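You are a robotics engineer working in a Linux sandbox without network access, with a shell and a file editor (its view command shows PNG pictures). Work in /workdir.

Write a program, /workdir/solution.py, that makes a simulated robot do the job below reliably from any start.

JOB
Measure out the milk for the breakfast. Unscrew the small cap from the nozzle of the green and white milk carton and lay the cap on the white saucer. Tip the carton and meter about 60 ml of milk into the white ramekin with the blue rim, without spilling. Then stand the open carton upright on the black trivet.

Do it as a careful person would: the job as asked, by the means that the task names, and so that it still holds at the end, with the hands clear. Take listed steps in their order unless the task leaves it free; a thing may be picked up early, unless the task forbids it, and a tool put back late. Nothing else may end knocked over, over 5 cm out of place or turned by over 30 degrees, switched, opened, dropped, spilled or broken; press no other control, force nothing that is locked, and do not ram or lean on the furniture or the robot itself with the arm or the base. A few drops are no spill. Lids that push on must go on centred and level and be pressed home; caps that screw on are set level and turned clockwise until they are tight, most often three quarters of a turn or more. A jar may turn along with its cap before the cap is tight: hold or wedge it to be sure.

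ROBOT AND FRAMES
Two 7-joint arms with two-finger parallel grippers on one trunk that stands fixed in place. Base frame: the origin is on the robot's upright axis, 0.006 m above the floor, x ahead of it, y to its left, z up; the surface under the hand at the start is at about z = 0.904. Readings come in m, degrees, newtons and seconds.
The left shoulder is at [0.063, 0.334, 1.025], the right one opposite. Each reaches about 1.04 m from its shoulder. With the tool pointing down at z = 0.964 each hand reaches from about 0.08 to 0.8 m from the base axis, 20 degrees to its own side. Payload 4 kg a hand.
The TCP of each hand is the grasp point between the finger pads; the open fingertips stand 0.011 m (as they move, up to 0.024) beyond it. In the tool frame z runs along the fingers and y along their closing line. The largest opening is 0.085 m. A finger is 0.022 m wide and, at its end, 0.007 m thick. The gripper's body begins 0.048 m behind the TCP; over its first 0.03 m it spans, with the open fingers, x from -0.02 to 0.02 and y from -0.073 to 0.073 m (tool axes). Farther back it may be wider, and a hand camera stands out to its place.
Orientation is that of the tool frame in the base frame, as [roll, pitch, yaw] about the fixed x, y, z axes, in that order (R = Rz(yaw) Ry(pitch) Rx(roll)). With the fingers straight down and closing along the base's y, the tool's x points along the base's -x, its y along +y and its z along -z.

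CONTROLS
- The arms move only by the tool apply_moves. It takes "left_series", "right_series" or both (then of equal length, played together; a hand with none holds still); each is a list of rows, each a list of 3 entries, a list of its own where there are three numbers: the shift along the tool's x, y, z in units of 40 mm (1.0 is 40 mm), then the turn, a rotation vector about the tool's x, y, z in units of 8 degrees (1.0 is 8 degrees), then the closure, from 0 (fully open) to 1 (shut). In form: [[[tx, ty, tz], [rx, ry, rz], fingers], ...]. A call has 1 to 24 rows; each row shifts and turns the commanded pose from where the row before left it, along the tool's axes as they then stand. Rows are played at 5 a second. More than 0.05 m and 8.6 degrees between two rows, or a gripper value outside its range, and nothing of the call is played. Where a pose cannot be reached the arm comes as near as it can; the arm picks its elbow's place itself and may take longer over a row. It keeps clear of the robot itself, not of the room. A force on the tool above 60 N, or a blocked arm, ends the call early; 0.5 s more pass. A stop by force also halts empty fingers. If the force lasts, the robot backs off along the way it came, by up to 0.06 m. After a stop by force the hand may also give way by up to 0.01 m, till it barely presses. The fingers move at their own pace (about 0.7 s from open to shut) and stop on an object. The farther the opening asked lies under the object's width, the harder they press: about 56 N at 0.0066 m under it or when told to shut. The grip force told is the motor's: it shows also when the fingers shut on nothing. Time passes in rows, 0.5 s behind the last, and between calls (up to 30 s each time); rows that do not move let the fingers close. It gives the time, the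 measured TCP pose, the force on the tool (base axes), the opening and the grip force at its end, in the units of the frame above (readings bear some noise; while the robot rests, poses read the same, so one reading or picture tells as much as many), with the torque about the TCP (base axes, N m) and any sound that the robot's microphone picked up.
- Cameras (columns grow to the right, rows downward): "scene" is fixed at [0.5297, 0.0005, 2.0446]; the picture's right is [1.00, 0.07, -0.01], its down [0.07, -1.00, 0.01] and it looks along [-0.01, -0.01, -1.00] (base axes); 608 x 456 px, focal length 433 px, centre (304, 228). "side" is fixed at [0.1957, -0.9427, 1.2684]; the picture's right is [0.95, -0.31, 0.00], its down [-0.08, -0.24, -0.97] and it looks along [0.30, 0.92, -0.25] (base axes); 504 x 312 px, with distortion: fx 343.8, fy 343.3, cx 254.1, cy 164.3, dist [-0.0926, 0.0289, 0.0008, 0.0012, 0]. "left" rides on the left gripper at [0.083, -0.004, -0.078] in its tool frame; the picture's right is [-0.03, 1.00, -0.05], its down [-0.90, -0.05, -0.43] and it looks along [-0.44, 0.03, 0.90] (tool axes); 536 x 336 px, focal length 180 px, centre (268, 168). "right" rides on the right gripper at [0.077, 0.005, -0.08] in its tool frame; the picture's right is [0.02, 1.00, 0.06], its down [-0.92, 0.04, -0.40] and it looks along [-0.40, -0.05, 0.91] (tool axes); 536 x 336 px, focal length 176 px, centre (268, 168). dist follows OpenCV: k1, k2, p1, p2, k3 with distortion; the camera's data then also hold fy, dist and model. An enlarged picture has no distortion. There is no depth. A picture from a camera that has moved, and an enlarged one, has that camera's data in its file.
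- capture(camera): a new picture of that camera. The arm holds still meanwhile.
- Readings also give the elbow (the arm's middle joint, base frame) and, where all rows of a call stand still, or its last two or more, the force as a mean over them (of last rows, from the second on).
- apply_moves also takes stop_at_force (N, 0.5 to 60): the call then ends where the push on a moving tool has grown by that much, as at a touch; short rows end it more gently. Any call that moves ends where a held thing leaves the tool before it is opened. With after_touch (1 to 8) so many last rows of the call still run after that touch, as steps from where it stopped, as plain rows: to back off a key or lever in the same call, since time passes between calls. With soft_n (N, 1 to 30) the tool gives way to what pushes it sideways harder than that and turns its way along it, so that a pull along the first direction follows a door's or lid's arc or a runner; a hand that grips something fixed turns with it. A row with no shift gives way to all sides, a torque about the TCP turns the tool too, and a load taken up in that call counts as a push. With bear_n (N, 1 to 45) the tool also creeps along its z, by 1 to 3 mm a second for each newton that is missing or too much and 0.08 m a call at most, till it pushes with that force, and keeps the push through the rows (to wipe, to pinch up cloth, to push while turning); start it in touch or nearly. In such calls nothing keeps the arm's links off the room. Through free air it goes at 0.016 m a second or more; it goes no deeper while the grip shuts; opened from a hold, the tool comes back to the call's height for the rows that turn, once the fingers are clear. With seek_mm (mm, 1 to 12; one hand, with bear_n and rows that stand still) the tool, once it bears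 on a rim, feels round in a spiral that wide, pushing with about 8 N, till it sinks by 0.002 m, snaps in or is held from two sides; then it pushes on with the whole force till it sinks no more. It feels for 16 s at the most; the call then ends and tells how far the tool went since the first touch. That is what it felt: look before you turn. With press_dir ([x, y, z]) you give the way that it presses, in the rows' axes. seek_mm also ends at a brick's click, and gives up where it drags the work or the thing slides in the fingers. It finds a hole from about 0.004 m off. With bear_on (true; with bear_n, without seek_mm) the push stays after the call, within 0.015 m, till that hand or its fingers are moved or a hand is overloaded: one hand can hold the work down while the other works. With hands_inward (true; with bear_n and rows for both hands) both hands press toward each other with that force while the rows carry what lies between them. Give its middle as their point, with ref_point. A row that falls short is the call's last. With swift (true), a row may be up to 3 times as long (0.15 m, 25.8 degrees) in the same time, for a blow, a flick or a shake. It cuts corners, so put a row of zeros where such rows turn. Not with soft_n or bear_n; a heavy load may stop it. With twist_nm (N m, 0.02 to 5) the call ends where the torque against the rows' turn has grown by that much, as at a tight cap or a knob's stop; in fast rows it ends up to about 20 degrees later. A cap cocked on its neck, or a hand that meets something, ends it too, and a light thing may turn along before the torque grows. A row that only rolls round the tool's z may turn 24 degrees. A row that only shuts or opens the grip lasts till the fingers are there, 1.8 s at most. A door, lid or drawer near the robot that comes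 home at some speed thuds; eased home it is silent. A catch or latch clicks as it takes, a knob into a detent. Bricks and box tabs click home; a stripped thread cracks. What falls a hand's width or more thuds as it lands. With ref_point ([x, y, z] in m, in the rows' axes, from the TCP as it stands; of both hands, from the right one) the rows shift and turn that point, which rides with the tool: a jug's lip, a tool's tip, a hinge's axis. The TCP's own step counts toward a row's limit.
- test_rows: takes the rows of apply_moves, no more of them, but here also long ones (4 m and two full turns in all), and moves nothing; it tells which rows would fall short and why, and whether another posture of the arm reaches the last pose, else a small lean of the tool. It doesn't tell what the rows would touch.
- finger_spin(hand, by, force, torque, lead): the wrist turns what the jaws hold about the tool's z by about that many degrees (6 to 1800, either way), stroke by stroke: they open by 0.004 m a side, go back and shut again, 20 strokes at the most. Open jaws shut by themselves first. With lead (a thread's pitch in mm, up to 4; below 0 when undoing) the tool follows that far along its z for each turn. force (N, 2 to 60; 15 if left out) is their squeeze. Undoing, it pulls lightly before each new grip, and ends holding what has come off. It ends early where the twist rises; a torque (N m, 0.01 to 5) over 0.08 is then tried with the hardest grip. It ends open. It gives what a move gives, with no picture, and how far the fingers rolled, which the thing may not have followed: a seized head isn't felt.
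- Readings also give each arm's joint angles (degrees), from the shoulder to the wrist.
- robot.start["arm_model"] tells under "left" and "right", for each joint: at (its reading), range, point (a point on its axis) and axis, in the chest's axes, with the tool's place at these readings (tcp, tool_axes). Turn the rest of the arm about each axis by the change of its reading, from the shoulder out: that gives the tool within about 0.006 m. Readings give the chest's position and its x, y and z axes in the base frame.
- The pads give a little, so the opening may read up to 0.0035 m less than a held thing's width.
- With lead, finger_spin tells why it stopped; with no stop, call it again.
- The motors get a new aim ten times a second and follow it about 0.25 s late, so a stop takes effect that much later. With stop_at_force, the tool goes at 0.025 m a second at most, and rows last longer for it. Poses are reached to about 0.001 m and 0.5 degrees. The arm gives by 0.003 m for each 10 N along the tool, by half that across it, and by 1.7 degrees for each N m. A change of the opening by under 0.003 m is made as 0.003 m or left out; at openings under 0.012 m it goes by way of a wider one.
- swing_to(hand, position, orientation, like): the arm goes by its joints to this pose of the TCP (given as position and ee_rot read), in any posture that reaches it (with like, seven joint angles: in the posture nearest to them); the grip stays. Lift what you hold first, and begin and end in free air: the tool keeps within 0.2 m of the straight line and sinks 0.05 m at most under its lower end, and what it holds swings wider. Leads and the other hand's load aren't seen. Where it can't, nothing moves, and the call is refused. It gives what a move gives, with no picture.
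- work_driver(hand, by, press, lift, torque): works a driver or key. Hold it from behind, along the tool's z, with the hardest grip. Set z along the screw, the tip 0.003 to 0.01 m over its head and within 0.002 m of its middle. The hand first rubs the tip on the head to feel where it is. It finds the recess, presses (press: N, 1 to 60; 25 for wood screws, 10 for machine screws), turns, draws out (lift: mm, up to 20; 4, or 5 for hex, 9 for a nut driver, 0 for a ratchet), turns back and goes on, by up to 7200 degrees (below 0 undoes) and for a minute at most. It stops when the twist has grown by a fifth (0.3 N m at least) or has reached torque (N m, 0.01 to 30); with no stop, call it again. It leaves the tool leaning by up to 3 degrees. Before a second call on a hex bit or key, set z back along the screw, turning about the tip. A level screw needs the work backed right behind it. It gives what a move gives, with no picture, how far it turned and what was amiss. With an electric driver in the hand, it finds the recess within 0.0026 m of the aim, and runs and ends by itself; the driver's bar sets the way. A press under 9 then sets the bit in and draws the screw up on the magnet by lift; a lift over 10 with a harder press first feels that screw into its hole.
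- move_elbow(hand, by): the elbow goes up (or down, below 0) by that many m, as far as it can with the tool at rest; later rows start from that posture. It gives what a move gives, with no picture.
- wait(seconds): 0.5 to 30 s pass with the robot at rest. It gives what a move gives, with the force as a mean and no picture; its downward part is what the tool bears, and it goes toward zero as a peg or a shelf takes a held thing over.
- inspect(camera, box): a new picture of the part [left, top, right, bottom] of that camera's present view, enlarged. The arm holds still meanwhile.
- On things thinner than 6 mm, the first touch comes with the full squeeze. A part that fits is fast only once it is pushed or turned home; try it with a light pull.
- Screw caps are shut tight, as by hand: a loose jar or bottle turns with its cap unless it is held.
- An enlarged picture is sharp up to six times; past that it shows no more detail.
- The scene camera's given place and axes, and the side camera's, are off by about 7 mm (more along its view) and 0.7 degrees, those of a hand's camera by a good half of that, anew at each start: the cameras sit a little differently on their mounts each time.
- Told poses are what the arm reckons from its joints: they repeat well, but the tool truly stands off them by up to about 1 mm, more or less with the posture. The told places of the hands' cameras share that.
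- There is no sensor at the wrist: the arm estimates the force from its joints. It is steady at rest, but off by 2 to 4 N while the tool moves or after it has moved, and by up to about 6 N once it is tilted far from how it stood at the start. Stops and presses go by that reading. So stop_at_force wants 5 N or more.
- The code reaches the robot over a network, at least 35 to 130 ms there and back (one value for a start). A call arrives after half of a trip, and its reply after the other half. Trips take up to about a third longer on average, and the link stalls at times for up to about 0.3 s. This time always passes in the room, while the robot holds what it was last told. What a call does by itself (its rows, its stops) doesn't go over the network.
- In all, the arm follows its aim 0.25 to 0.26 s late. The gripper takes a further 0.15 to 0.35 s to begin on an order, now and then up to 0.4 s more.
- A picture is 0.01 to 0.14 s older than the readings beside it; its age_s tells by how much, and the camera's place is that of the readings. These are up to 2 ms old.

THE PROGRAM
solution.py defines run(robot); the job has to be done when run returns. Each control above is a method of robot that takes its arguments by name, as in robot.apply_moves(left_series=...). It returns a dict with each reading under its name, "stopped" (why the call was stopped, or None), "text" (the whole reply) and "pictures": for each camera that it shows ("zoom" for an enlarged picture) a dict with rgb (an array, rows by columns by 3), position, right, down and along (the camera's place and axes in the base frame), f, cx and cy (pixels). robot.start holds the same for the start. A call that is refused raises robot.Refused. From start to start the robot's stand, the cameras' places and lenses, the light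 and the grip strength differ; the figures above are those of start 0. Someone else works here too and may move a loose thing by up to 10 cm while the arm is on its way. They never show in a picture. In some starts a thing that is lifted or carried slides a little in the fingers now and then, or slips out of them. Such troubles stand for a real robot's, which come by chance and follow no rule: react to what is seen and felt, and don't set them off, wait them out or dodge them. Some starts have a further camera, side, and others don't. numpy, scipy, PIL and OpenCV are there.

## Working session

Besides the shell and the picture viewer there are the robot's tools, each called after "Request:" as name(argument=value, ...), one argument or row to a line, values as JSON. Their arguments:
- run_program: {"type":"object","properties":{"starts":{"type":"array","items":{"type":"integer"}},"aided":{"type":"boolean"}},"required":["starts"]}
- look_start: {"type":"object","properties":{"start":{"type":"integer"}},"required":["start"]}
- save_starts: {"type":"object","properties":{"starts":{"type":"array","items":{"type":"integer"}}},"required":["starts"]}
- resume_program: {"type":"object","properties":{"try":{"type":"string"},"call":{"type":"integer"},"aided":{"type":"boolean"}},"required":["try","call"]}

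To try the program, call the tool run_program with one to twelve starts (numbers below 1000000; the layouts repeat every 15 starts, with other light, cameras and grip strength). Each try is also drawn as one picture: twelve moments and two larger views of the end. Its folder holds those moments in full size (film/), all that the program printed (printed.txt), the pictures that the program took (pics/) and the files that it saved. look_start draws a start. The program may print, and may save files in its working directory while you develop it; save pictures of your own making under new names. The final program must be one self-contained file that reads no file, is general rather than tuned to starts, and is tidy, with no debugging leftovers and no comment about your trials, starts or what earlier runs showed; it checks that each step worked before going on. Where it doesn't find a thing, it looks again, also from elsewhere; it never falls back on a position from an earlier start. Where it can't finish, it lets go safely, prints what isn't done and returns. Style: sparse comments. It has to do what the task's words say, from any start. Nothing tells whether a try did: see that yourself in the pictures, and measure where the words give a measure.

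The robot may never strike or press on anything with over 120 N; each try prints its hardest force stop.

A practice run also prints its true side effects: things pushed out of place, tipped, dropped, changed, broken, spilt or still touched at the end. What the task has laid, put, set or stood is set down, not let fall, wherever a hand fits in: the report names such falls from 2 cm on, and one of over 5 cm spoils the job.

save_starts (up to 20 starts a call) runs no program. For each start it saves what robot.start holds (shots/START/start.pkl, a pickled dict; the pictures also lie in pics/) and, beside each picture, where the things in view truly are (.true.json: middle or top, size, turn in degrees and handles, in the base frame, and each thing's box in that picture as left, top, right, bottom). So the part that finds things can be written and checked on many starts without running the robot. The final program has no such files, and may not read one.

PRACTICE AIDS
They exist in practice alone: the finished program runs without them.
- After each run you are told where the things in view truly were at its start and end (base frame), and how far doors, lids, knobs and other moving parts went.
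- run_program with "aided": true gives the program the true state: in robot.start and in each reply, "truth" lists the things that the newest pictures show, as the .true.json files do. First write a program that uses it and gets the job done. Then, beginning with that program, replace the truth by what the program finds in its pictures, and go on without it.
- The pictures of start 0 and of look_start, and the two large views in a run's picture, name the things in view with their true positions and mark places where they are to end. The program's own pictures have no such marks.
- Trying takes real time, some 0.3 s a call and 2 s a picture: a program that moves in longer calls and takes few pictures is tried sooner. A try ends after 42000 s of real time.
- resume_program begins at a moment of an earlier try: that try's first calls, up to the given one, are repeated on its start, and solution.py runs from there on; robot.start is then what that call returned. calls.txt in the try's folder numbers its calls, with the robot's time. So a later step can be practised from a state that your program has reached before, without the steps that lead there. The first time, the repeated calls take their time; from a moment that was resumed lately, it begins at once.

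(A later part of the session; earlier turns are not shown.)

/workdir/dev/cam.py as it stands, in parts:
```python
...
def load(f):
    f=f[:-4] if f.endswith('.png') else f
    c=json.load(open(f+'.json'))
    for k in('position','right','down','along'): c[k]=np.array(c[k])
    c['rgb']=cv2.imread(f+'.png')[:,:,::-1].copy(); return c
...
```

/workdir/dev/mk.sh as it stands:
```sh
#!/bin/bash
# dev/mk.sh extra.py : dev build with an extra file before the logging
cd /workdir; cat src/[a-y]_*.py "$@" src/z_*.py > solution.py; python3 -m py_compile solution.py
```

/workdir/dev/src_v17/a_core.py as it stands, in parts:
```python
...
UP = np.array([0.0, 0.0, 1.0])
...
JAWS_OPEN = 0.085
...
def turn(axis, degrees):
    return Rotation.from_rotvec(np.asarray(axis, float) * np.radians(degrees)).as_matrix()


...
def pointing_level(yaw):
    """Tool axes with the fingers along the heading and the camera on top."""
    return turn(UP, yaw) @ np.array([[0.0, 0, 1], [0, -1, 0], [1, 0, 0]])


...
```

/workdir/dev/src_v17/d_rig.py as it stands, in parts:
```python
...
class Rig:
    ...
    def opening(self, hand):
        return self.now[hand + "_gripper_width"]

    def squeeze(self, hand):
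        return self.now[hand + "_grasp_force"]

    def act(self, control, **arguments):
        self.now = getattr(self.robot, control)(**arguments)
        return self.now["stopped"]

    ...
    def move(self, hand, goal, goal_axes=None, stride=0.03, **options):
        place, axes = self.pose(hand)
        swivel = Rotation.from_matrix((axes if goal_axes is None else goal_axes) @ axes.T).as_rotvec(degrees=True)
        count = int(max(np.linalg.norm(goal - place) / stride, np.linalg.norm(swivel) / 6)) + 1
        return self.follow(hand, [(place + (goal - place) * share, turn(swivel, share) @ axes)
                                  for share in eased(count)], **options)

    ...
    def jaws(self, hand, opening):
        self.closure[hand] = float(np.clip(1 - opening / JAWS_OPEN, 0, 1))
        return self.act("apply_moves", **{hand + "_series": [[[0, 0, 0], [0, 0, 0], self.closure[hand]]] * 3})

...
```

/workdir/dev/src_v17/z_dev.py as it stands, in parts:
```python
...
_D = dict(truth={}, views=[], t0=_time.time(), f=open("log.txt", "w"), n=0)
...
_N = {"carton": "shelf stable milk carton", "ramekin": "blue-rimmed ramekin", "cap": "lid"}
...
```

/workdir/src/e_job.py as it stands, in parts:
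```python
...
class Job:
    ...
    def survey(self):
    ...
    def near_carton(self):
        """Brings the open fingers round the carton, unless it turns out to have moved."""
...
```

```bash
cd /workdir && python3 - <<'EOF'
import numpy as np,glob,re
for f in sorted(glob.glob('/workdir/runs/019_*/res.npy')):
    R=np.load(f); T=[float(m[1]) for m in (re.match(r'#\d+ run l t(\S+)',l) for l in open(f.replace('res.npy','log.txt'))) if m]
    D=np.diff(np.r_[T[0]-1,T]).reshape(-1,6)
    print(f.split('/')[3],'free err',np.percentile((R[:,5]-R[:,4]-.0064)*1000,[0,50,100]).round(1),np.percentile((R[:,9]-R[:,4]-.0032)*1000,[0,50,100]).round(1),'dur med',np.median(D,0).round(1),'max',D.max(0).round(1))
    if '35' in f or 'start4' in f or '30' in f: print('   ',' '.join('%.1f/%.0f/%.1f'%((r[13]-r[4])*1000,r[14],d[3]) for r,d in list(zip(R,D))[8:64]))
EOF
```

```text
019_start17 free err [-0.5  0.3  0.9] [-0.4  0.3  0.8] dur med [1.  1.6 1.2 1.2 1.2 1.6] max [1.1 1.8 1.7 2.  1.2 2. ]
019_start21 free err [-0.3  0.3  1. ] [-0.5  0.2  0.8] dur med [1.  1.6 1.2 1.2 1.2 1.6] max [1.2 2.1 1.8 1.7 1.3 1.8]
019_start30 free err [-0.5  0.3  0.8] [-0.3  0.6  2.3] dur med [1.  1.6 1.2 1.2 1.2 1.6] max [1.2 2.  1.7 2.  1.3 2. ]
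    1.0/2/1.2 1.0/3/1.2 1.0/2/1.2 1.0/3/1.2 0.8/3/1.2 1.3/2/1.1 0.8/2/1.2 1.3/3/1.1 1.5/3/1.2 1.5/2/1.2 1.5/2/1.2 1.5/2/1.2 1.3/2/1.2 1.3/4/1.2 1.8/3/1.2 1.3/3/1.2 1.5/2/1.2 2.0/3/1.2 1.5/4/2.0 2.0/3/1.3 1.8/5/1.2 1.8/5/1.2 1.8/5/1.2 1.8/5/1.2 2.0/5/1.2 2.0/4/1.1 2.0/5/1.2 2.0/5/1.2 2.3/5/1.1 2.3/5/1.2 2.3/6/1.2 2.3/5/1.2 2.5/7/1.2 2.5/5/1.2 2.5/5/1.2 2.5/5/1.2 2.8/7/1.3 2.3/6/1.2 2.8/6/1.1 2.3/7/1.2 3.0/8/1.2 2.5/8/1.2 2.5/7/1.2 2.5/8/1.2 2.8/7/1.4 2.8/9/1.3 2.8/8/1.2 2.8/9/1.4 3.0/9/1.4 3.0/10/1.4 3.0/9/1.4 3.0/9/1.6 3.3/9/1.6 3.3/9/1.3 3.8/9/1.6 3.3/9/1.6
019_start35 free err [-0.4  0.4  0.8] [-0.4  0.3  0.9] dur med [1.  1.6 1.2 1.2 1.2 1.6] max [1.4 2.  1.8 2.1 1.3 2.1]
    0.5/4/1.2 0.9/2/1.2 0.9/1/1.3 0.5/5/1.2 0.8/2/1.2 0.8/5/1.2 0.8/3/1.2 0.8/6/1.3 1.0/8/1.2 0.7/7/1.2 1.0/3/1.2 1.0/6/1.2 1.0/6/1.2 1.0/8/1.2 1.0/8/1.2 1.0/8/1.2 1.2/8/1.2 1.2/7/1.2 1.2/8/1.3 1.2/9/1.2 1.5/12/2.1 1.5/11/1.2 0.3/41/1.2 0.6/2/1.2 0.8/0/1.3 0.5/4/1.2 0.5/2/1.2 0.8/1/1.3 0.8/5/1.2 0.8/2/1.3 0.8/5/1.2 0.8/2/1.2 1.0/7/1.2 0.5/7/1.2 1.0/3/1.2 1.0/6/1.2 0.8/7/1.2 0.8/8/1.3 0.8/8/1.2 1.3/4/1.2 1.5/20/1.7 1.0/7/1.2 1.0/7/1.2 1.0/8/1.3 1.3/8/1.2 1.3/8/1.2 1.3/8/1.2 1.3/8/1.2 -1.8/63/1.9 0.6/2/1.2 0.6/1/1.2 0.6/5/1.3 0.9/2/1.3 0.6/6/1.2 0.9/3/1.2 0.6/5/1.2
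019_start36 free err [-0.3  0.2  0.9] [-0.5  0.3  0.8] dur med [1.  1.6 1.2 1.2 1.2 1.6] max [1.1 2.  1.7 1.7 1.3 2.1]
019_start4 free err [-0.4  0.2  0.9] [-0.3  0.5  1.4] dur med [1.  1.6 1.2 1.4 1.2 1.6] max [1.8 2.4 2.1 2.3 1.9 2. ]
    0.5/2/1.2 0.9/0/1.2 0.5/2/1.2 0.9/0/1.2 0.8/2/1.3 0.8/2/1.3 0.8/2/1.2 1.2/1/1.2 1.0/1/2.0 1.0/2/2.0 1.0/2/1.2 1.0/3/1.2 5.3/0/1.9 3.3/0/2.0 9.7/0/2.0 1.3/4/1.2 1.1/6/1.2 1.1/5/1.8 1.5/2/2.3 1.1/5/1.7 1.4/6/1.3 1.4/6/1.2 1.4/5/1.3 1.4/6/1.2 1.6/7/1.3 1.6/6/1.3 1.6/6/1.2 1.6/6/1.2 1.9/7/1.2 1.5/8/1.2 1.9/7/1.2 1.9/6/1.2 2.1/7/1.2 2.1/7/1.2 2.1/6/1.2 2.1/7/1.3 2.0/9/1.4 2.4/8/1.6 2.0/9/1.9 2.4/8/2.2 2.2/9/1.4 2.2/9/1.6 2.2/9/1.5 2.2/10/1.6 2.5/8/2.1 2.5/10/1.2 2.5/8/1.9 2.5/10/2.1 2.7/12/1.8 2.7/10/2.1 2.7/12/1.6 2.7/11/1.6 3.0/12/1.6 3.0/11/1.6 3.0/11/2.0 3.0/12/1.6
```

```bash
cd /workdir && cat > dev/x_crush.py <<'EOF'

def run(robot):
    warnings.simplefilter("ignore")
    job = Job(robot); rig = job.rig; job.survey(); job.near_carton(); out = []; rng = np.random.default_rng(); c = 0.0603
    def close(openings, move):
        t = rig.now["time"]; rig.closure["left"] = 1 - openings[-1] / JAWS_OPEN
        rig.act("apply_moves", left_series=[[[0, 0, move / 0.04], [0, 0, 0], float(1 - o / JAWS_OPEN)] for o in openings])
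        return [rig.opening("left"), rig.squeeze("left"), bool(rig.now["stopped"]), rig.now["time"] - t]
    for k in range(120):
        t = _D["truth"][_N["carton"]]; x, y, z, a = rng.uniform(0.016, 0.021), rng.uniform(-.0015, .0015), rng.uniform(0.055, 0.063), rng.uniform(-1, 1)
        flange = np.r_[t["centre"][:2], t["foot_top_z"][0] + 0.1773]
        rig.move("left", flange - turn(UP, t["yaw"] + a) @ (x, y, z), pointing_level(t["yaw"] + a), stride=0.02)
        depth, mode = rng.uniform(0.0012, 0.0038), k % 4; final = c - depth
        rig.jaws("left", final + 0.0063)
        if mode < 2: rig.jaws("left", final + 0.0031)
        res = close(*[([final] * 3, 0), ([final], 0.0008), (np.linspace(final + 0.0063, final, 17)[1:], 0.0001), (np.linspace(final + 0.0063, final, 9)[1:], 0)][mode])
        res += close([final] * 3, 0)
        out.append([x, y, z, a, mode, c, depth, *res])
        if res[5] < 0.8: c -= 0.001
        elif res[4] + res[5] / 9000 < c - 0.0008: c = res[4] + res[5] / 9000
        rig.jaws("left", c + 0.01)
        if c < 0.045: break
    np.save("res.npy", np.array(out, float))
EOF
dev/mk.sh dev/x_crush.py; cat > dev/t29.py <<'EOF'
import numpy as np,glob,sys
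for f in sorted(glob.glob('/workdir/runs/%03d_*/res.npy'%int(sys.argv[1]))):
    R=np.load(f); ch=np.flatnonzero(np.diff(R[:,5])); print(f.split('/')[3],len(R),'c:',*['%d:%.1f'%(k,R[k+1,5]*1000) for k in ch])
    for m in np.unique(R[:,4]):
        r=R[(R[:,4]==m)&((R[:,12]>0.8)|(R[:,8]>0.8)|(R[:,9]+R[:,13]>0))]; r=r[np.argsort(r[:,6])]
        print('  m%d dur %.1f-%.1f:'%(m,np.median(r[:,10]),r[:,10].max()),*['%s%.0f%s'%('(%.1f)'%(x[6]*1000) if x[9]+x[13]>0 or abs(x[8]-x[12])>3 else '',x[12],('!' if x[9]+x[13]>0 else '')+('<%.0f'%x[8] if abs(x[8]-x[12])>3 else '')) for x in r])
EOF
```

```text
(no output)
```

Request:
run_program(
  starts=[21,36,35,4,20],
  aided=true,
)

```text
start 21: the program ran to its end; ended at 245 s after 158 calls; force stops 0; side effects: milk broken; the hand isn't clear of milk; picture: runs/020_start21/film.png
truly, at the start (base frame, m): shelf stable milk carton middle [0.536, -0.166, 1.002], turned 5.0 degrees; blue-rimmed ramekin middle [0.586, 0.25, 0.94], turned 42.0 degrees; trivet middle [0.716, -0.057, 0.917], turned 23.0 degrees; lid middle [0.536, -0.166, 1.094], turned 5.0 degrees; sifter lid middle [0.33, 0.226, 0.958], turned -18.0 degrees; breakfast bowl middle [0.36, -0.006, 0.942], turned 5.0 degrees; spoon middle [0.388, -0.136, 0.917], turned 23.0 degrees; cinnamon shaker middle [0.33, 0.226, 0.932], turned -18.0 degrees; quarter-cup measure middle [0.477, 0.077, 0.92], turned 149.0 degrees; half-cup measure middle [0.462, 0.199, 0.925], turned -139.0 degrees; small plastic cup middle [0.542, 0.149, 0.927], turned -37.0 degrees; eggshell middle [0.37, 0.308, 0.922], turned -38.0 degrees; saucer middle [0.481, -0.327, 0.918], turned 10.0 degrees; glass measuring jug middle [0.284, 0.401, 0.956], turned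 -16.0 degrees; eggshell middle [0.503, 0.354, 0.93], turned 3.0 degrees; dish soap pump middle [0.658, -0.414, 1.067], slid to -0.0 (shut 0.0, open 0.013)
truly, at the end (base frame, m): shelf stable milk carton middle [0.542, -0.169, 1.002], turned 3.0 degrees; blue-rimmed ramekin middle [0.586, 0.25, 0.94], turned 42.0 degrees; trivet middle [0.716, -0.057, 0.917], turned 23.0 degrees; lid middle [0.542, -0.169, 1.094], turned 4.0 degrees; spoon middle [0.388, -0.136, 0.917], turned 23.0 degrees; saucer middle [0.481, -0.327, 0.918], turned 10.0 degrees; breakfast bowl middle [0.36, -0.006, 0.942], turned 5.0 degrees; quarter-cup measure middle [0.477, 0.077, 0.92], turned 149.0 degrees; dish soap pump middle [0.658, -0.414, 1.067], slid to -0.0 (shut 0.0, open 0.013); dish soap middle [0.651, -0.421, 0.977], turned -135.0 degrees; small plastic cup middle [0.542, 0.149, 0.927], turned -37.0 degrees; cane syrup bottle flip lid middle [0.887, -0.242, 1.071], turned to -0.0 degrees (shut 0.0, open 150.0); cane syrup bottle middle [0.887, -0.242, 0.988], turned -179.0 degrees; half-cup measure middle [0.462, 0.199, 0.925], turned -139.0 degrees; sifter lid middle [0.33, 0.226, 0.958], turned -18.0 degrees
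truly, parts that move: dish soap pump slides from 0 (shut) to 13 (open) mm: -0 at the start, -0 to -0 on the way, -0 at the end; cane syrup bottle flip lid turns from 0 (shut) to 150 (open) degrees: -0 at the start, -0 to -0 on the way, -0 at the end
real 271 s, 28 pictures

start 36: the program ran to its end; ended at 250 s after 174 calls; force stops 0; side effects: milk broken; the hand isn't clear of milk; picture: runs/020_start36/film.png
truly, at the start (base frame, m): shelf stable milk carton middle [0.535, -0.166, 1.002], turned 5.0 degrees; blue-rimmed ramekin middle [0.586, 0.25, 0.94], turned 42.0 degrees; trivet middle [0.716, -0.057, 0.917], turned 23.0 degrees; lid middle [0.535, -0.166, 1.094], turned 5.0 degrees; sifter lid middle [0.33, 0.226, 0.958], turned -18.0 degrees; cinnamon shaker middle [0.33, 0.226, 0.932], turned -18.0 degrees; breakfast bowl middle [0.36, -0.007, 0.942], turned 5.0 degrees; half-cup measure middle [0.462, 0.199, 0.925], turned -139.0 degrees; quarter-cup measure middle [0.477, 0.076, 0.92], turned 149.0 degrees; small plastic cup middle [0.542, 0.149, 0.927], turned -37.0 degrees; eggshell middle [0.37, 0.308, 0.922], turned -38.0 degrees; spoon middle [0.388, -0.136, 0.917], turned 23.0 degrees; glass measuring jug middle [0.284, 0.401, 0.956], turned -16.0 degrees; saucer middle [0.481, -0.327, 0.918], turned 10.0 degrees; eggshell middle [0.503, 0.353, 0.93], turned 3.0 degrees; dish soap pump middle [0.658, -0.414, 1.067], slid to -0.0 (shut 0.0, open 0.013)
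truly, at the end (base frame, m): shelf stable milk carton middle [0.542, -0.168, 1.002], turned 3.0 degrees; blue-rimmed ramekin middle [0.586, 0.25, 0.94], turned 42.0 degrees; trivet middle [0.716, -0.057, 0.917], turned 23.0 degrees; lid middle [0.542, -0.168, 1.094], turned 3.0 degrees; spoon middle [0.388, -0.136, 0.917], turned 23.0 degrees; saucer middle [0.481, -0.327, 0.918], turned 10.0 degrees; breakfast bowl middle [0.36, -0.007, 0.942], turned 5.0 degrees; quarter-cup measure middle [0.477, 0.076, 0.92], turned 149.0 degrees; dish soap pump middle [0.658, -0.414, 1.067], slid to -0.0 (shut 0.0, open 0.013); dish soap middle [0.651, -0.421, 0.977], turned -135.0 degrees; small plastic cup middle [0.542, 0.149, 0.927], turned -37.0 degrees; cane syrup bottle middle [0.887, -0.243, 0.988], turned -179.0 degrees; cane syrup bottle flip lid middle [0.887, -0.242, 1.071], turned to -0.0 degrees (shut 0.0, open 150.0); half-cup measure middle [0.462, 0.199, 0.925], turned -139.0 degrees; sifter lid middle [0.33, 0.226, 0.958], turned -18.0 degrees
truly, parts that move: dish soap pump slides from 0 (shut) to 13 (open) mm: -0 at the start, -0 to -0 on the way, -0 at the end; cane syrup bottle flip lid turns from 0 (shut) to 150 (open) degrees: -0 at the start, -0 to -0 on the way, -0 at the end
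real 293 s, 28 pictures

start 35: the program ran to its end; ended at 1110 s after 701 calls; force stops 0; side effects: milk broken; the hand isn't clear of milk; picture: runs/020_start35/film.png
truly, at the start (base frame, m): shelf stable milk carton middle [0.569, -0.214, 1.002], turned -1.0 degrees; blue-rimmed ramekin middle [0.667, 0.188, 0.94], turned 29.0 degrees; trivet middle [0.753, -0.11, 0.917], turned -12.0 degrees; lid middle [0.569, -0.214, 1.094], turned -1.0 degrees; breakfast bowl middle [0.412, -0.036, 0.942], turned -1.0 degrees; sifter lid middle [0.373, 0.218, 0.958], turned 35.0 degrees; spoon middle [0.41, -0.205, 0.917], turned 44.0 degrees; cinnamon shaker middle [0.373, 0.218, 0.932], turned 35.0 degrees; quarter-cup measure middle [0.537, 0.034, 0.92], turned 143.0 degrees; half-cup measure middle [0.536, 0.157, 0.925], turned -145.0 degrees; eggshell middle [0.468, 0.258, 0.921], turned 18.0 degrees; small plastic cup middle [0.607, 0.078, 0.927], turned -13.0 degrees; saucer middle [0.493, -0.407, 0.918], turned -3.0 degrees; glass measuring jug middle [0.379, 0.362, 0.956], turned 44.0 degrees; eggshell middle [0.545, 0.309, 0.931], turned -3.0 degrees
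truly, at the end (base frame, m): shelf stable milk carton middle [0.616, -0.065, 1.002], turned 93.0 degrees; blue-rimmed ramekin middle [0.667, 0.188, 0.94], turned 29.0 degrees; trivet middle [0.754, -0.11, 0.917], turned -12.0 degrees; lid middle [0.616, -0.065, 1.094], turned 93.0 degrees; quarter-cup measure middle [0.537, 0.034, 0.92], turned 143.0 degrees; small plastic cup middle [0.607, 0.078, 0.927], turned -13.0 degrees; breakfast bowl middle [0.412, -0.036, 0.942], turned -1.0 degrees; spoon middle [0.41, -0.205, 0.917], turned 44.0 degrees; cane syrup bottle flip lid middle [0.583, -0.594, 1.072], turned to -0.0 degrees (shut 0.0, open 150.0); saucer middle [0.493, -0.407, 0.918], turned -3.0 degrees; half-cup measure middle [0.536, 0.157, 0.925], turned -145.0 degrees; cane syrup bottle middle [0.582, -0.594, 0.988], turned 130.0 degrees; bag of trail mix middle [0.872, -0.338, 1.003], turned 84.0 degrees; eggshell middle [0.468, 0.258, 0.921], turned 18.0 degrees; sifter lid middle [0.373, 0.218, 0.958], turned 35.0 degrees; cinnamon shaker middle [0.373, 0.218, 0.932], turned 35.0 degrees
truly, parts that move: cane syrup bottle flip lid turns from 0 (shut) to 150 (open) degrees: -0 at the start, -0 to -0 on the way, -0 at the end; dish soap pump slides from 0 (shut) to 13 (open) mm: -0 at the start, -0 to -0 on the way, -0 at the end
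real 1632 s, 33 pictures

start 4: the program ran to its end; ended at 1067 s after 696 calls; force stops 0; side effects: the hand isn't clear of milk; picture: runs/020_start4/film.png
truly, at the start (base frame, m): shelf stable milk carton middle [0.557, -0.172, 1.007], turned 5.0 degrees; blue-rimmed ramekin middle [0.624, 0.228, 0.944], turned 39.0 degrees; trivet middle [0.492, -0.363, 0.921], turned 13.0 degrees; lid middle [0.557, -0.172, 1.099], turned 5.0 degrees; quarter-cup measure middle [0.496, 0.071, 0.924], turned 149.0 degrees; breakfast bowl middle [0.38, -0.014, 0.946], turned 5.0 degrees; sifter lid middle [0.348, 0.207, 0.963], turned 37.0 degrees; spoon middle [0.416, -0.159, 0.921], turned 45.0 degrees; small plastic cup middle [0.587, 0.139, 0.931], turned -37.0 degrees; half-cup measure middle [0.48, 0.193, 0.929], turned -138.0 degrees; cinnamon shaker middle [0.348, 0.207, 0.936], turned 37.0 degrees; eggshell middle [0.489, 0.31, 0.926], turned 12.0 degrees; glass measuring jug middle [0.348, 0.333, 0.96], turned 9.0 degrees; saucer middle [0.732, -0.042, 0.923], turned 3.0 degrees; eggshell middle [0.471, 0.345, 0.935], turned 5.0 degrees
truly, at the end (base frame, m): shelf stable milk carton middle [0.628, -0.141, 1.007], turned 11.0 degrees; blue-rimmed ramekin middle [0.624, 0.228, 0.944], turned 39.0 degrees; trivet middle [0.492, -0.363, 0.921], turned 13.0 degrees; lid middle [0.628, -0.141, 1.099], turned 11.0 degrees; saucer middle [0.732, -0.042, 0.923], turned 3.0 degrees; spoon middle [0.416, -0.159, 0.921], turned 45.0 degrees; quarter-cup measure middle [0.496, 0.071, 0.924], turned 149.0 degrees; breakfast bowl middle [0.38, -0.014, 0.946], turned 5.0 degrees; small plastic cup middle [0.587, 0.139, 0.931], turned -37.0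 degrees; cane syrup bottle middle [0.905, -0.228, 1.001], turned -154.0 degrees; cane syrup bottle flip lid middle [0.905, -0.228, 1.095], turned to -0.0 degrees (shut 0.0, open 150.0); half-cup measure middle [0.48, 0.193, 0.929], turned -138.0 degrees; sifter lid middle [0.348, 0.207, 0.963], turned 37.0 degrees; cinnamon shaker middle [0.348, 0.207, 0.936], turned 37.0 degrees
truly, parts that move: cane syrup bottle flip lid turns from 0 (shut) to 150 (open) degrees: -0 at the start, -0 to -0 on the way, -0 at the end
real 1385 s, 28 pictures

start 20: the program ran to its end; ended at 582 s after 410 calls; force stops 0; side effects: milk broken; the hand isn't clear of milk; picture: runs/020_start20/film.png
truly, at the start (base frame, m): shelf stable milk carton middle [0.569, -0.214, 1.002], turned -1.0 degrees; blue-rimmed ramekin middle [0.667, 0.188, 0.94], turned 29.0 degrees; trivet middle [0.753, -0.11, 0.917], turned -12.0 degrees; lid middle [0.569, -0.214, 1.094], turned -1.0 degrees; breakfast bowl middle [0.412, -0.036, 0.942], turned -1.0 degrees; sifter lid middle [0.373, 0.218, 0.958], turned 35.0 degrees; cinnamon shaker middle [0.373, 0.218, 0.932], turned 35.0 degrees; quarter-cup measure middle [0.537, 0.034, 0.92], turned 143.0 degrees; spoon middle [0.41, -0.205, 0.917], turned 44.0 degrees; half-cup measure middle [0.536, 0.157, 0.925], turned -145.0 degrees; eggshell middle [0.468, 0.258, 0.921], turned 18.0 degrees; small plastic cup middle [0.607, 0.078, 0.927], turned -13.0 degrees; glass measuring jug middle [0.379, 0.362, 0.956], turned 44.0 degrees; eggshell middle [0.545, 0.309, 0.931], turned -3.0 degrees; saucer middle [0.493, -0.407, 0.918], turned -3.0 degrees
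truly, at the end (base frame, m): shelf stable milk carton middle [0.608, -0.191, 1.002], turned 3.0 degrees; blue-rimmed ramekin middle [0.667, 0.188, 0.94], turned 29.0 degrees; trivet middle [0.753, -0.11, 0.917], turned -12.0 degrees; lid middle [0.608, -0.191, 1.095], turned 3.0 degrees; spoon middle [0.41, -0.205, 0.917], turned 44.0 degrees; quarter-cup measure middle [0.537, 0.034, 0.92], turned 143.0 degrees; breakfast bowl middle [0.412, -0.036, 0.942], turned -1.0 degrees; saucer middle [0.493, -0.407, 0.918], turned -3.0 degrees; cane syrup bottle flip lid middle [0.583, -0.594, 1.072], turned to -0.0 degrees (shut 0.0, open 150.0); small plastic cup middle [0.607, 0.078, 0.927], turned -13.0 degrees; cane syrup bottle middle [0.582, -0.594, 0.988], turned 130.0 degrees; bag of trail mix middle [0.872, -0.338, 1.003], turned 84.0 degrees; half-cup measure middle [0.536, 0.157, 0.925], turned -145.0 degrees; apple middle [0.704, -0.592, 0.94], turned -22.0 degrees
truly, parts that move: dish soap pump slides from 0 (shut) to 13 (open) mm: -0 at the start, -0 to -0 on the way, -0 at the end; cane syrup bottle flip lid turns from 0 (shut) to 150 (open) degrees: -0 at the start, -0 to -0 on the way, -0 at the end
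real 789 s, 33 pictures
```

```bash
cd /workdir && python3 dev/t29.py 20
```

```text
020_start20 67 c: 1:59.3 2:58.3 3:56.6 10:55.6 11:52.7 17:51.7 18:50.7 24:48.8 31:47.8 38:46.8 63:45.9
  m0 dur 1.2-2.1: 6 2 8 6 1 17 (2.2)2!<62 8 14 18 20 12 12 22 20 25 19
  m1 dur 1.2-1.8: 2 2 6 10 7 6 16 7 (2.3)0!<44 (2.4)10<3 9 21 19 20 (3.5)18<32 19
  m2 dur 4.3-4.9: 1 (2.0)5!<1 8 (2.3)0! (2.5)0!<69 14 (2.6)2!<68 (2.8)2! 21 17 20 20 21 11
  m3 dur 2.6-2.9: 9 3 8 2 6 (2.0)2!<60 5 12 18 (3.5)2! 15 19 26 22 17
020_start21 22 c: 5:59.5 9:58.5 10:57.5 11:56.5 12:55.5 13:54.5 14:53.5 15:50.2 16:49.2 18:48.2 19:47.2 20:45.3
  m0 dur 1.2-2.0: 15 (2.5)0! 2 13 20 (3.5)0!
  m1 dur 1.3-1.9: 4 (2.4)1!<31 (3.1)2!<58 (3.6)12<7 (3.8)0!<43
  m2 dur 3.8-3.8: 8 18
  m3 dur 2.3-2.6: 14 19 2
020_start35 120 c: 4:59.5 10:58.3 28:57.3 37:56.3 103:55.3 104:54.3
  m0 dur 1.4-2.5: 2 1 (1.6)2! 6 10 (2.3)28<5 10 13 29 10 (2.9)10!<44 17 18 12 13 23 38 24 21 25 16 19 30 28 16 18 24 27 19
  m1 dur 1.4-1.9: 6 9 2 (1.8)2!<60 (1.9)2!<66 36 4 9 7 (2.2)77<67 10 30 13 25 12 25 18 20 19 17 15 19 18 29 28 29 29 19 18
  m2 dur 4.2-6.0: 5 3 13 6 6 8 15 (1.8)1!<13 5 (2.1)14! (2.1)8! (2.1)2!<69 76 (2.3)7!<2 25 20 13 13 (2.6)3!<70 10 20 12 (2.8)38!<6 12 40 18 6 19 24
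  m3 dur 2.4-4.6: 2 3 3 4 (1.5)51<32 6 (1.7)17<32 7 13 13 20 29 (2.6)1!<68 (2.6)7!<33 25 17 (2.7)13<27 17 46 18 16 20 14 14 19 18 18 24 29
020_start36 25 c: 2:59.3 3:58.3 4:56.1 9:55.1 10:54.1 11:51.1 14:50.1 15:49.1 16:48.1 17:46.7
  m0 dur 1.2-2.3: 2 13 10 2 1 18
  m1 dur 1.3-1.5: 13 8 3 (2.8)0!<48 (2.8)1!<28 (3.7)15<26
  m2 dur 3.7-4.3: 5 19 19
  m3 dur 2.7-3.5: 4 (2.3)2!<48 (2.6)11<4 2
020_start4 120 c: 28:59.3
  m0 dur 1.5-2.6: 2 7 (1.4)1!<22 (1.5)3!<21 6 (1.7)4!<0 7 6 8 6 8 7 9 9 9 7 6 9 8 12 12 11 11 11 12 11 12 12 (3.5)13!<8 10
  m1 dur 1.3-1.8: 6 6 6 5 7 8 10 9 6 7 8 11 10 6 10 11 7 12 12 12 12 12 12 12 12 12 10 13 13 10
  m2 dur 4.0-5.9: 3 6 6 6 3 6 7 8 8 6 6 8 9 10 6 10 6 11 7 11 11 11 10 11 14 9 11 9 11 11
  m3 dur 2.4-3.1: 6 6 6 6 6 (1.6)1! 6 6 9 8 8 9 4 10 6 10 9 10 9 11 11 8 11 8 11 11 11 12 13 14
```

```bash
cd /workdir && python3 - <<'EOF'
import numpy as np,glob
for s,n in ((21,12),(36,12),(20,12),(35,14)):
    R=np.load('/workdir/runs/020_start%d/res.npy'%s); print(s)
    print(' | '.join('m%d x%.0f a%.1f c%.1f %.1f:%.0f%s %.1fs %.1f:%.0f%s'%(r[4],r[0]*1000,r[3],(r[5]-r[6])*1000,r[7]*1000,r[8],'!'*int(r[9]),r[10],r[11]*1000,r[12],'!'*int(r[13])) for r in R[:n]))
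R=np.load('/workdir/runs/020_start35/res.npy')[38:103]; R=R[np.argsort(R[:,6])]
print(' '.join('%.1f:%.1f/%.0f%s'%(r[6]*1000,(r[11]-r[5]+r[6])*1000,r[12],'*' if r[9]+r[13]>0 or abs(r[8]-r[12])>3 else '') for r in R))
EOF
grep -h -E ' l t.* w 0.0[56]' runs/01[0-4]_*/log.txt | grep close_on | sed -E 's/.* w ([0-9.]+) ([0-9.]+) .*/\1:\2/' | awk -F: '$2>1' | tr '\n' ' '; grep -n -A8 'def close_on' dev/src_v11/e_job.py
```

```text
21
m0 x19 a0.5 c58.9 58.5:15 1.2s 58.5:15 | m1 x18 a0.6 c59.0 59.9:4 1.3s 59.9:4 | m2 x20 a-0.2 c57.5 58.8:18 3.8s 58.8:18 | m3 x17 a0.5 c57.3 58.8:14 2.2s 58.8:14 | m0 x17 a0.8 c57.1 58.5:20 1.2s 58.5:20 | m1 x19 a-0.7 c56.7 58.5:7 1.8s 58.1:12 | m2 x19 a-0.2 c57.3 58.8:7 3.8s 58.8:8 | m3 x19 a-0.4 c56.4 57.7:19 2.3s 57.7:19 | m0 x20 a0.5 c56.7 58.1:13 1.2s 58.1:13 | m1 x20 a0.1 c55.7 55.1:43 1.9s 55.5:0! | m2 x17 a-0.5 c55.0 55.1:0 3.8s 55.5:0 | m3 x18 a-0.6 c55.0 55.5:0 2.6s 55.5:0
36
m0 x19 a0.6 c58.9 58.3:13 1.3s 58.3:13 | m1 x18 a-0.0 c56.6 58.0:26 1.5s 58.3:15 | m2 x18 a-0.8 c57.1 58.0:0 4.4s 58.0:0 | m3 x21 a0.6 c57.0 58.0:0 2.2s 58.0:0 | m0 x19 a0.1 c56.0 55.9:1 1.1s 55.9:2 | m1 x19 a0.8 c54.2 55.2:7 1.3s 55.2:8 | m2 x17 a-0.9 c52.8 54.0:19 4.3s 54.0:19 | m3 x18 a-0.8 c54.7 55.2:4 2.7s 55.2:4 | m0 x18 a-0.4 c54.8 55.6:2 1.2s 55.6:2 | m1 x16 a0.2 c53.3 50.4:48 1.3s 53.6:0! | m2 x17 a0.4 c51.5 52.4:0 3.8s 52.4:0 | m3 x16 a0.3 c51.0 50.8:3 2.7s 50.8:2
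20
m0 x16 a-0.4 c58.0 59.6:8 1.2s 59.6:8 | m1 x19 a0.8 c58.0 54.0:44 1.2s 58.8:0! | m2 x18 a0.6 c57.7 58.8:0 3.9s 58.8:0 | m3 x21 a0.4 c56.0 56.1:4 2.7s 56.1:5 | m0 x19 a0.1 c53.1 54.8:21 1.2s 54.8:22 | m1 x17 a-0.9 c53.1 54.4:32 1.2s 54.8:18 | m2 x20 a-0.5 c54.6 55.6:8 3.8s 55.6:8 | m3 x17 a0.5 c55.4 56.1:3 2.6s 56.1:3 | m0 x18 a-0.9 c55.1 56.1:6 1.1s 56.1:6 | m1 x18 a0.3 c54.6 55.6:7 1.3s 55.6:7 | m2 x16 a-0.5 c54.3 54.8:0! 4.6s 54.8:0! | m3 x18 a-0.9 c52.2 61.1:0! 2.9s 52.5:2
35
m0 x18 a-0.2 c58.1 59.7:10 1.2s 59.7:10 | m1 x18 a-0.4 c57.8 59.7:13 1.4s 59.7:13 | m2 x16 a-0.8 c57.8 59.2:13 4.6s 59.2:13 | m3 x17 a0.4 c58.8 58.8:32 2.2s 63.2:51 | m0 x18 a0.2 c58.2 58.8:6 1.7s 58.8:6 | m1 x19 a0.3 c55.7 58.0:20 1.8s 58.0:19 | m2 x20 a1.0 c56.6 58.5:12 3.9s 58.5:12 | m3 x19 a-0.1 c56.7 57.6:27 2.2s 58.5:13 | m0 x16 a0.6 c56.5 58.5:19 1.3s 58.5:17 | m1 x19 a-0.5 c57.6 56.8:60 1.3s 58.5:2! | m2 x20 a0.6 c56.3 57.6:6 3.9s 57.6:6 | m3 x21 a-0.9 c55.5 56.8:18 2.4s 56.8:17 | m0 x19 a-1.0 c56.0 57.1:5 2.1s 58.8:28 | m1 x17 a-0.4 c55.5 57.6:25 1.9s 57.6:25
1.2:0.5/2 1.2:0.8/5 1.2:0.8/3 1.3:0.5/6 1.3:0.9/2 1.4:0.6/1 1.4:0.7/2 1.6:0.9/6 1.8:9.4/1* 1.9:3.2/2* 1.9:0.9/4 1.9:1.2/9 2.0:1.0/7 2.0:1.0/7 2.1:1.0/5 2.1:10.2/14* 2.1:1.1/8* 2.1:2.6/2* 2.2:8.3/77* 2.2:11.2/76 2.3:1.3/13 2.4:1.7/20 2.4:1.4/13 2.5:1.5/20 2.5:1.5/12 2.5:3.0/29 2.6:1.5/13 2.6:1.6/3* 2.6:8.7/1* 2.6:1.9/7* 2.7:1.7/10 2.8:1.7/20 2.8:1.7/17 2.8:0.6/38* 2.9:1.3/18 2.9:1.3/10 2.9:1.3/10* 2.9:2.2/18 3.0:1.3/20 3.0:2.0/20 3.1:1.5/12 3.1:1.5/14 3.1:1.5/13 3.1:1.5/19 3.2:2.2/23 3.2:2.5/18 3.3:1.7/21 3.4:2.4/25 3.4:1.8/15 3.4:1.8/16 3.5:1.8/19 3.5:1.6/18 3.5:1.9/18 3.5:2.5/28 3.5:1.9/16 3.5:1.9/18 3.5:2.8/19 3.6:2.0/24 3.6:2.6/24 3.6:2.6/27 3.7:2.6/28 3.7:2.7/29 3.7:2.7/29 3.8:2.2/29 3.8:2.2/18
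0.0601:2.7 0.0592:11.1 0.0588:19.2 0.0588:11.2 0.0572:19.7 0.06:1.8 0.0588:11.3 0.0585:18.8 0.0601:3.0 0.0587:18.9 0.0601:4.2 0.0588:23.3 0.0664:1.4 0.0588:14.0 0.0599:4.1 0.0577:16.9 0.0567:5.9 0.0556:26.4 0.0596:3.8 0.0575:15.8 0.0601:4.9 0.0576:22.7 0.06:2.5 0.0588:11.5 0.0585:18.3 0.06:2.6 0.0591:11.5 0.0585:18.1 0.06:2.3 0.0588:11.6 0.0585:18.2 0.0601:2.9 0.0585:19.2 0.0601:3.3 0.0587:15.0 0.0601:3.6 0.0571:15.5 0.0601:4.5 0.0576:21.5 0.0576:22.0 0.0599:3.9 0.0589:23.1 0.06:3.9 0.0583:24.0 0.0602:2.1 0.0595:10.1 0.0589:17.8 0.06:2.0 0.0588:11.2 0.0585:19.1 0.0601:3.6 0.0583:21.6 0.0601:4.3 0.0583:21.9 0.0605:6.5 0.0589:21.5 0.0601:3.5 0.0583:21.4 0.0601:3.9 0.0583:21.8 0.0601:6.2 0.0589:21.9 0.0676:1.6 0.0617:1.5 0.0549:9.8 0.0536:30.0 0.06:3.7 0.0588:16.6 0.0601:3.4 0.0581:17.2 0.0601:2.9 0.0587:16.7 131:    def close_on_carton(self):
132-        """Closes in small steps up to a firm but gentle squeeze."""
133-        for opening in (0.066, *np.arange(0.059, 0.048, -0.0032)):
134-            self.rig.jaws("left", opening)
135-            if self.rig.squeeze("left") > 12:
136-                return self.see_hold()
137-        return False
138-
139-    def hand_frame(self):
```

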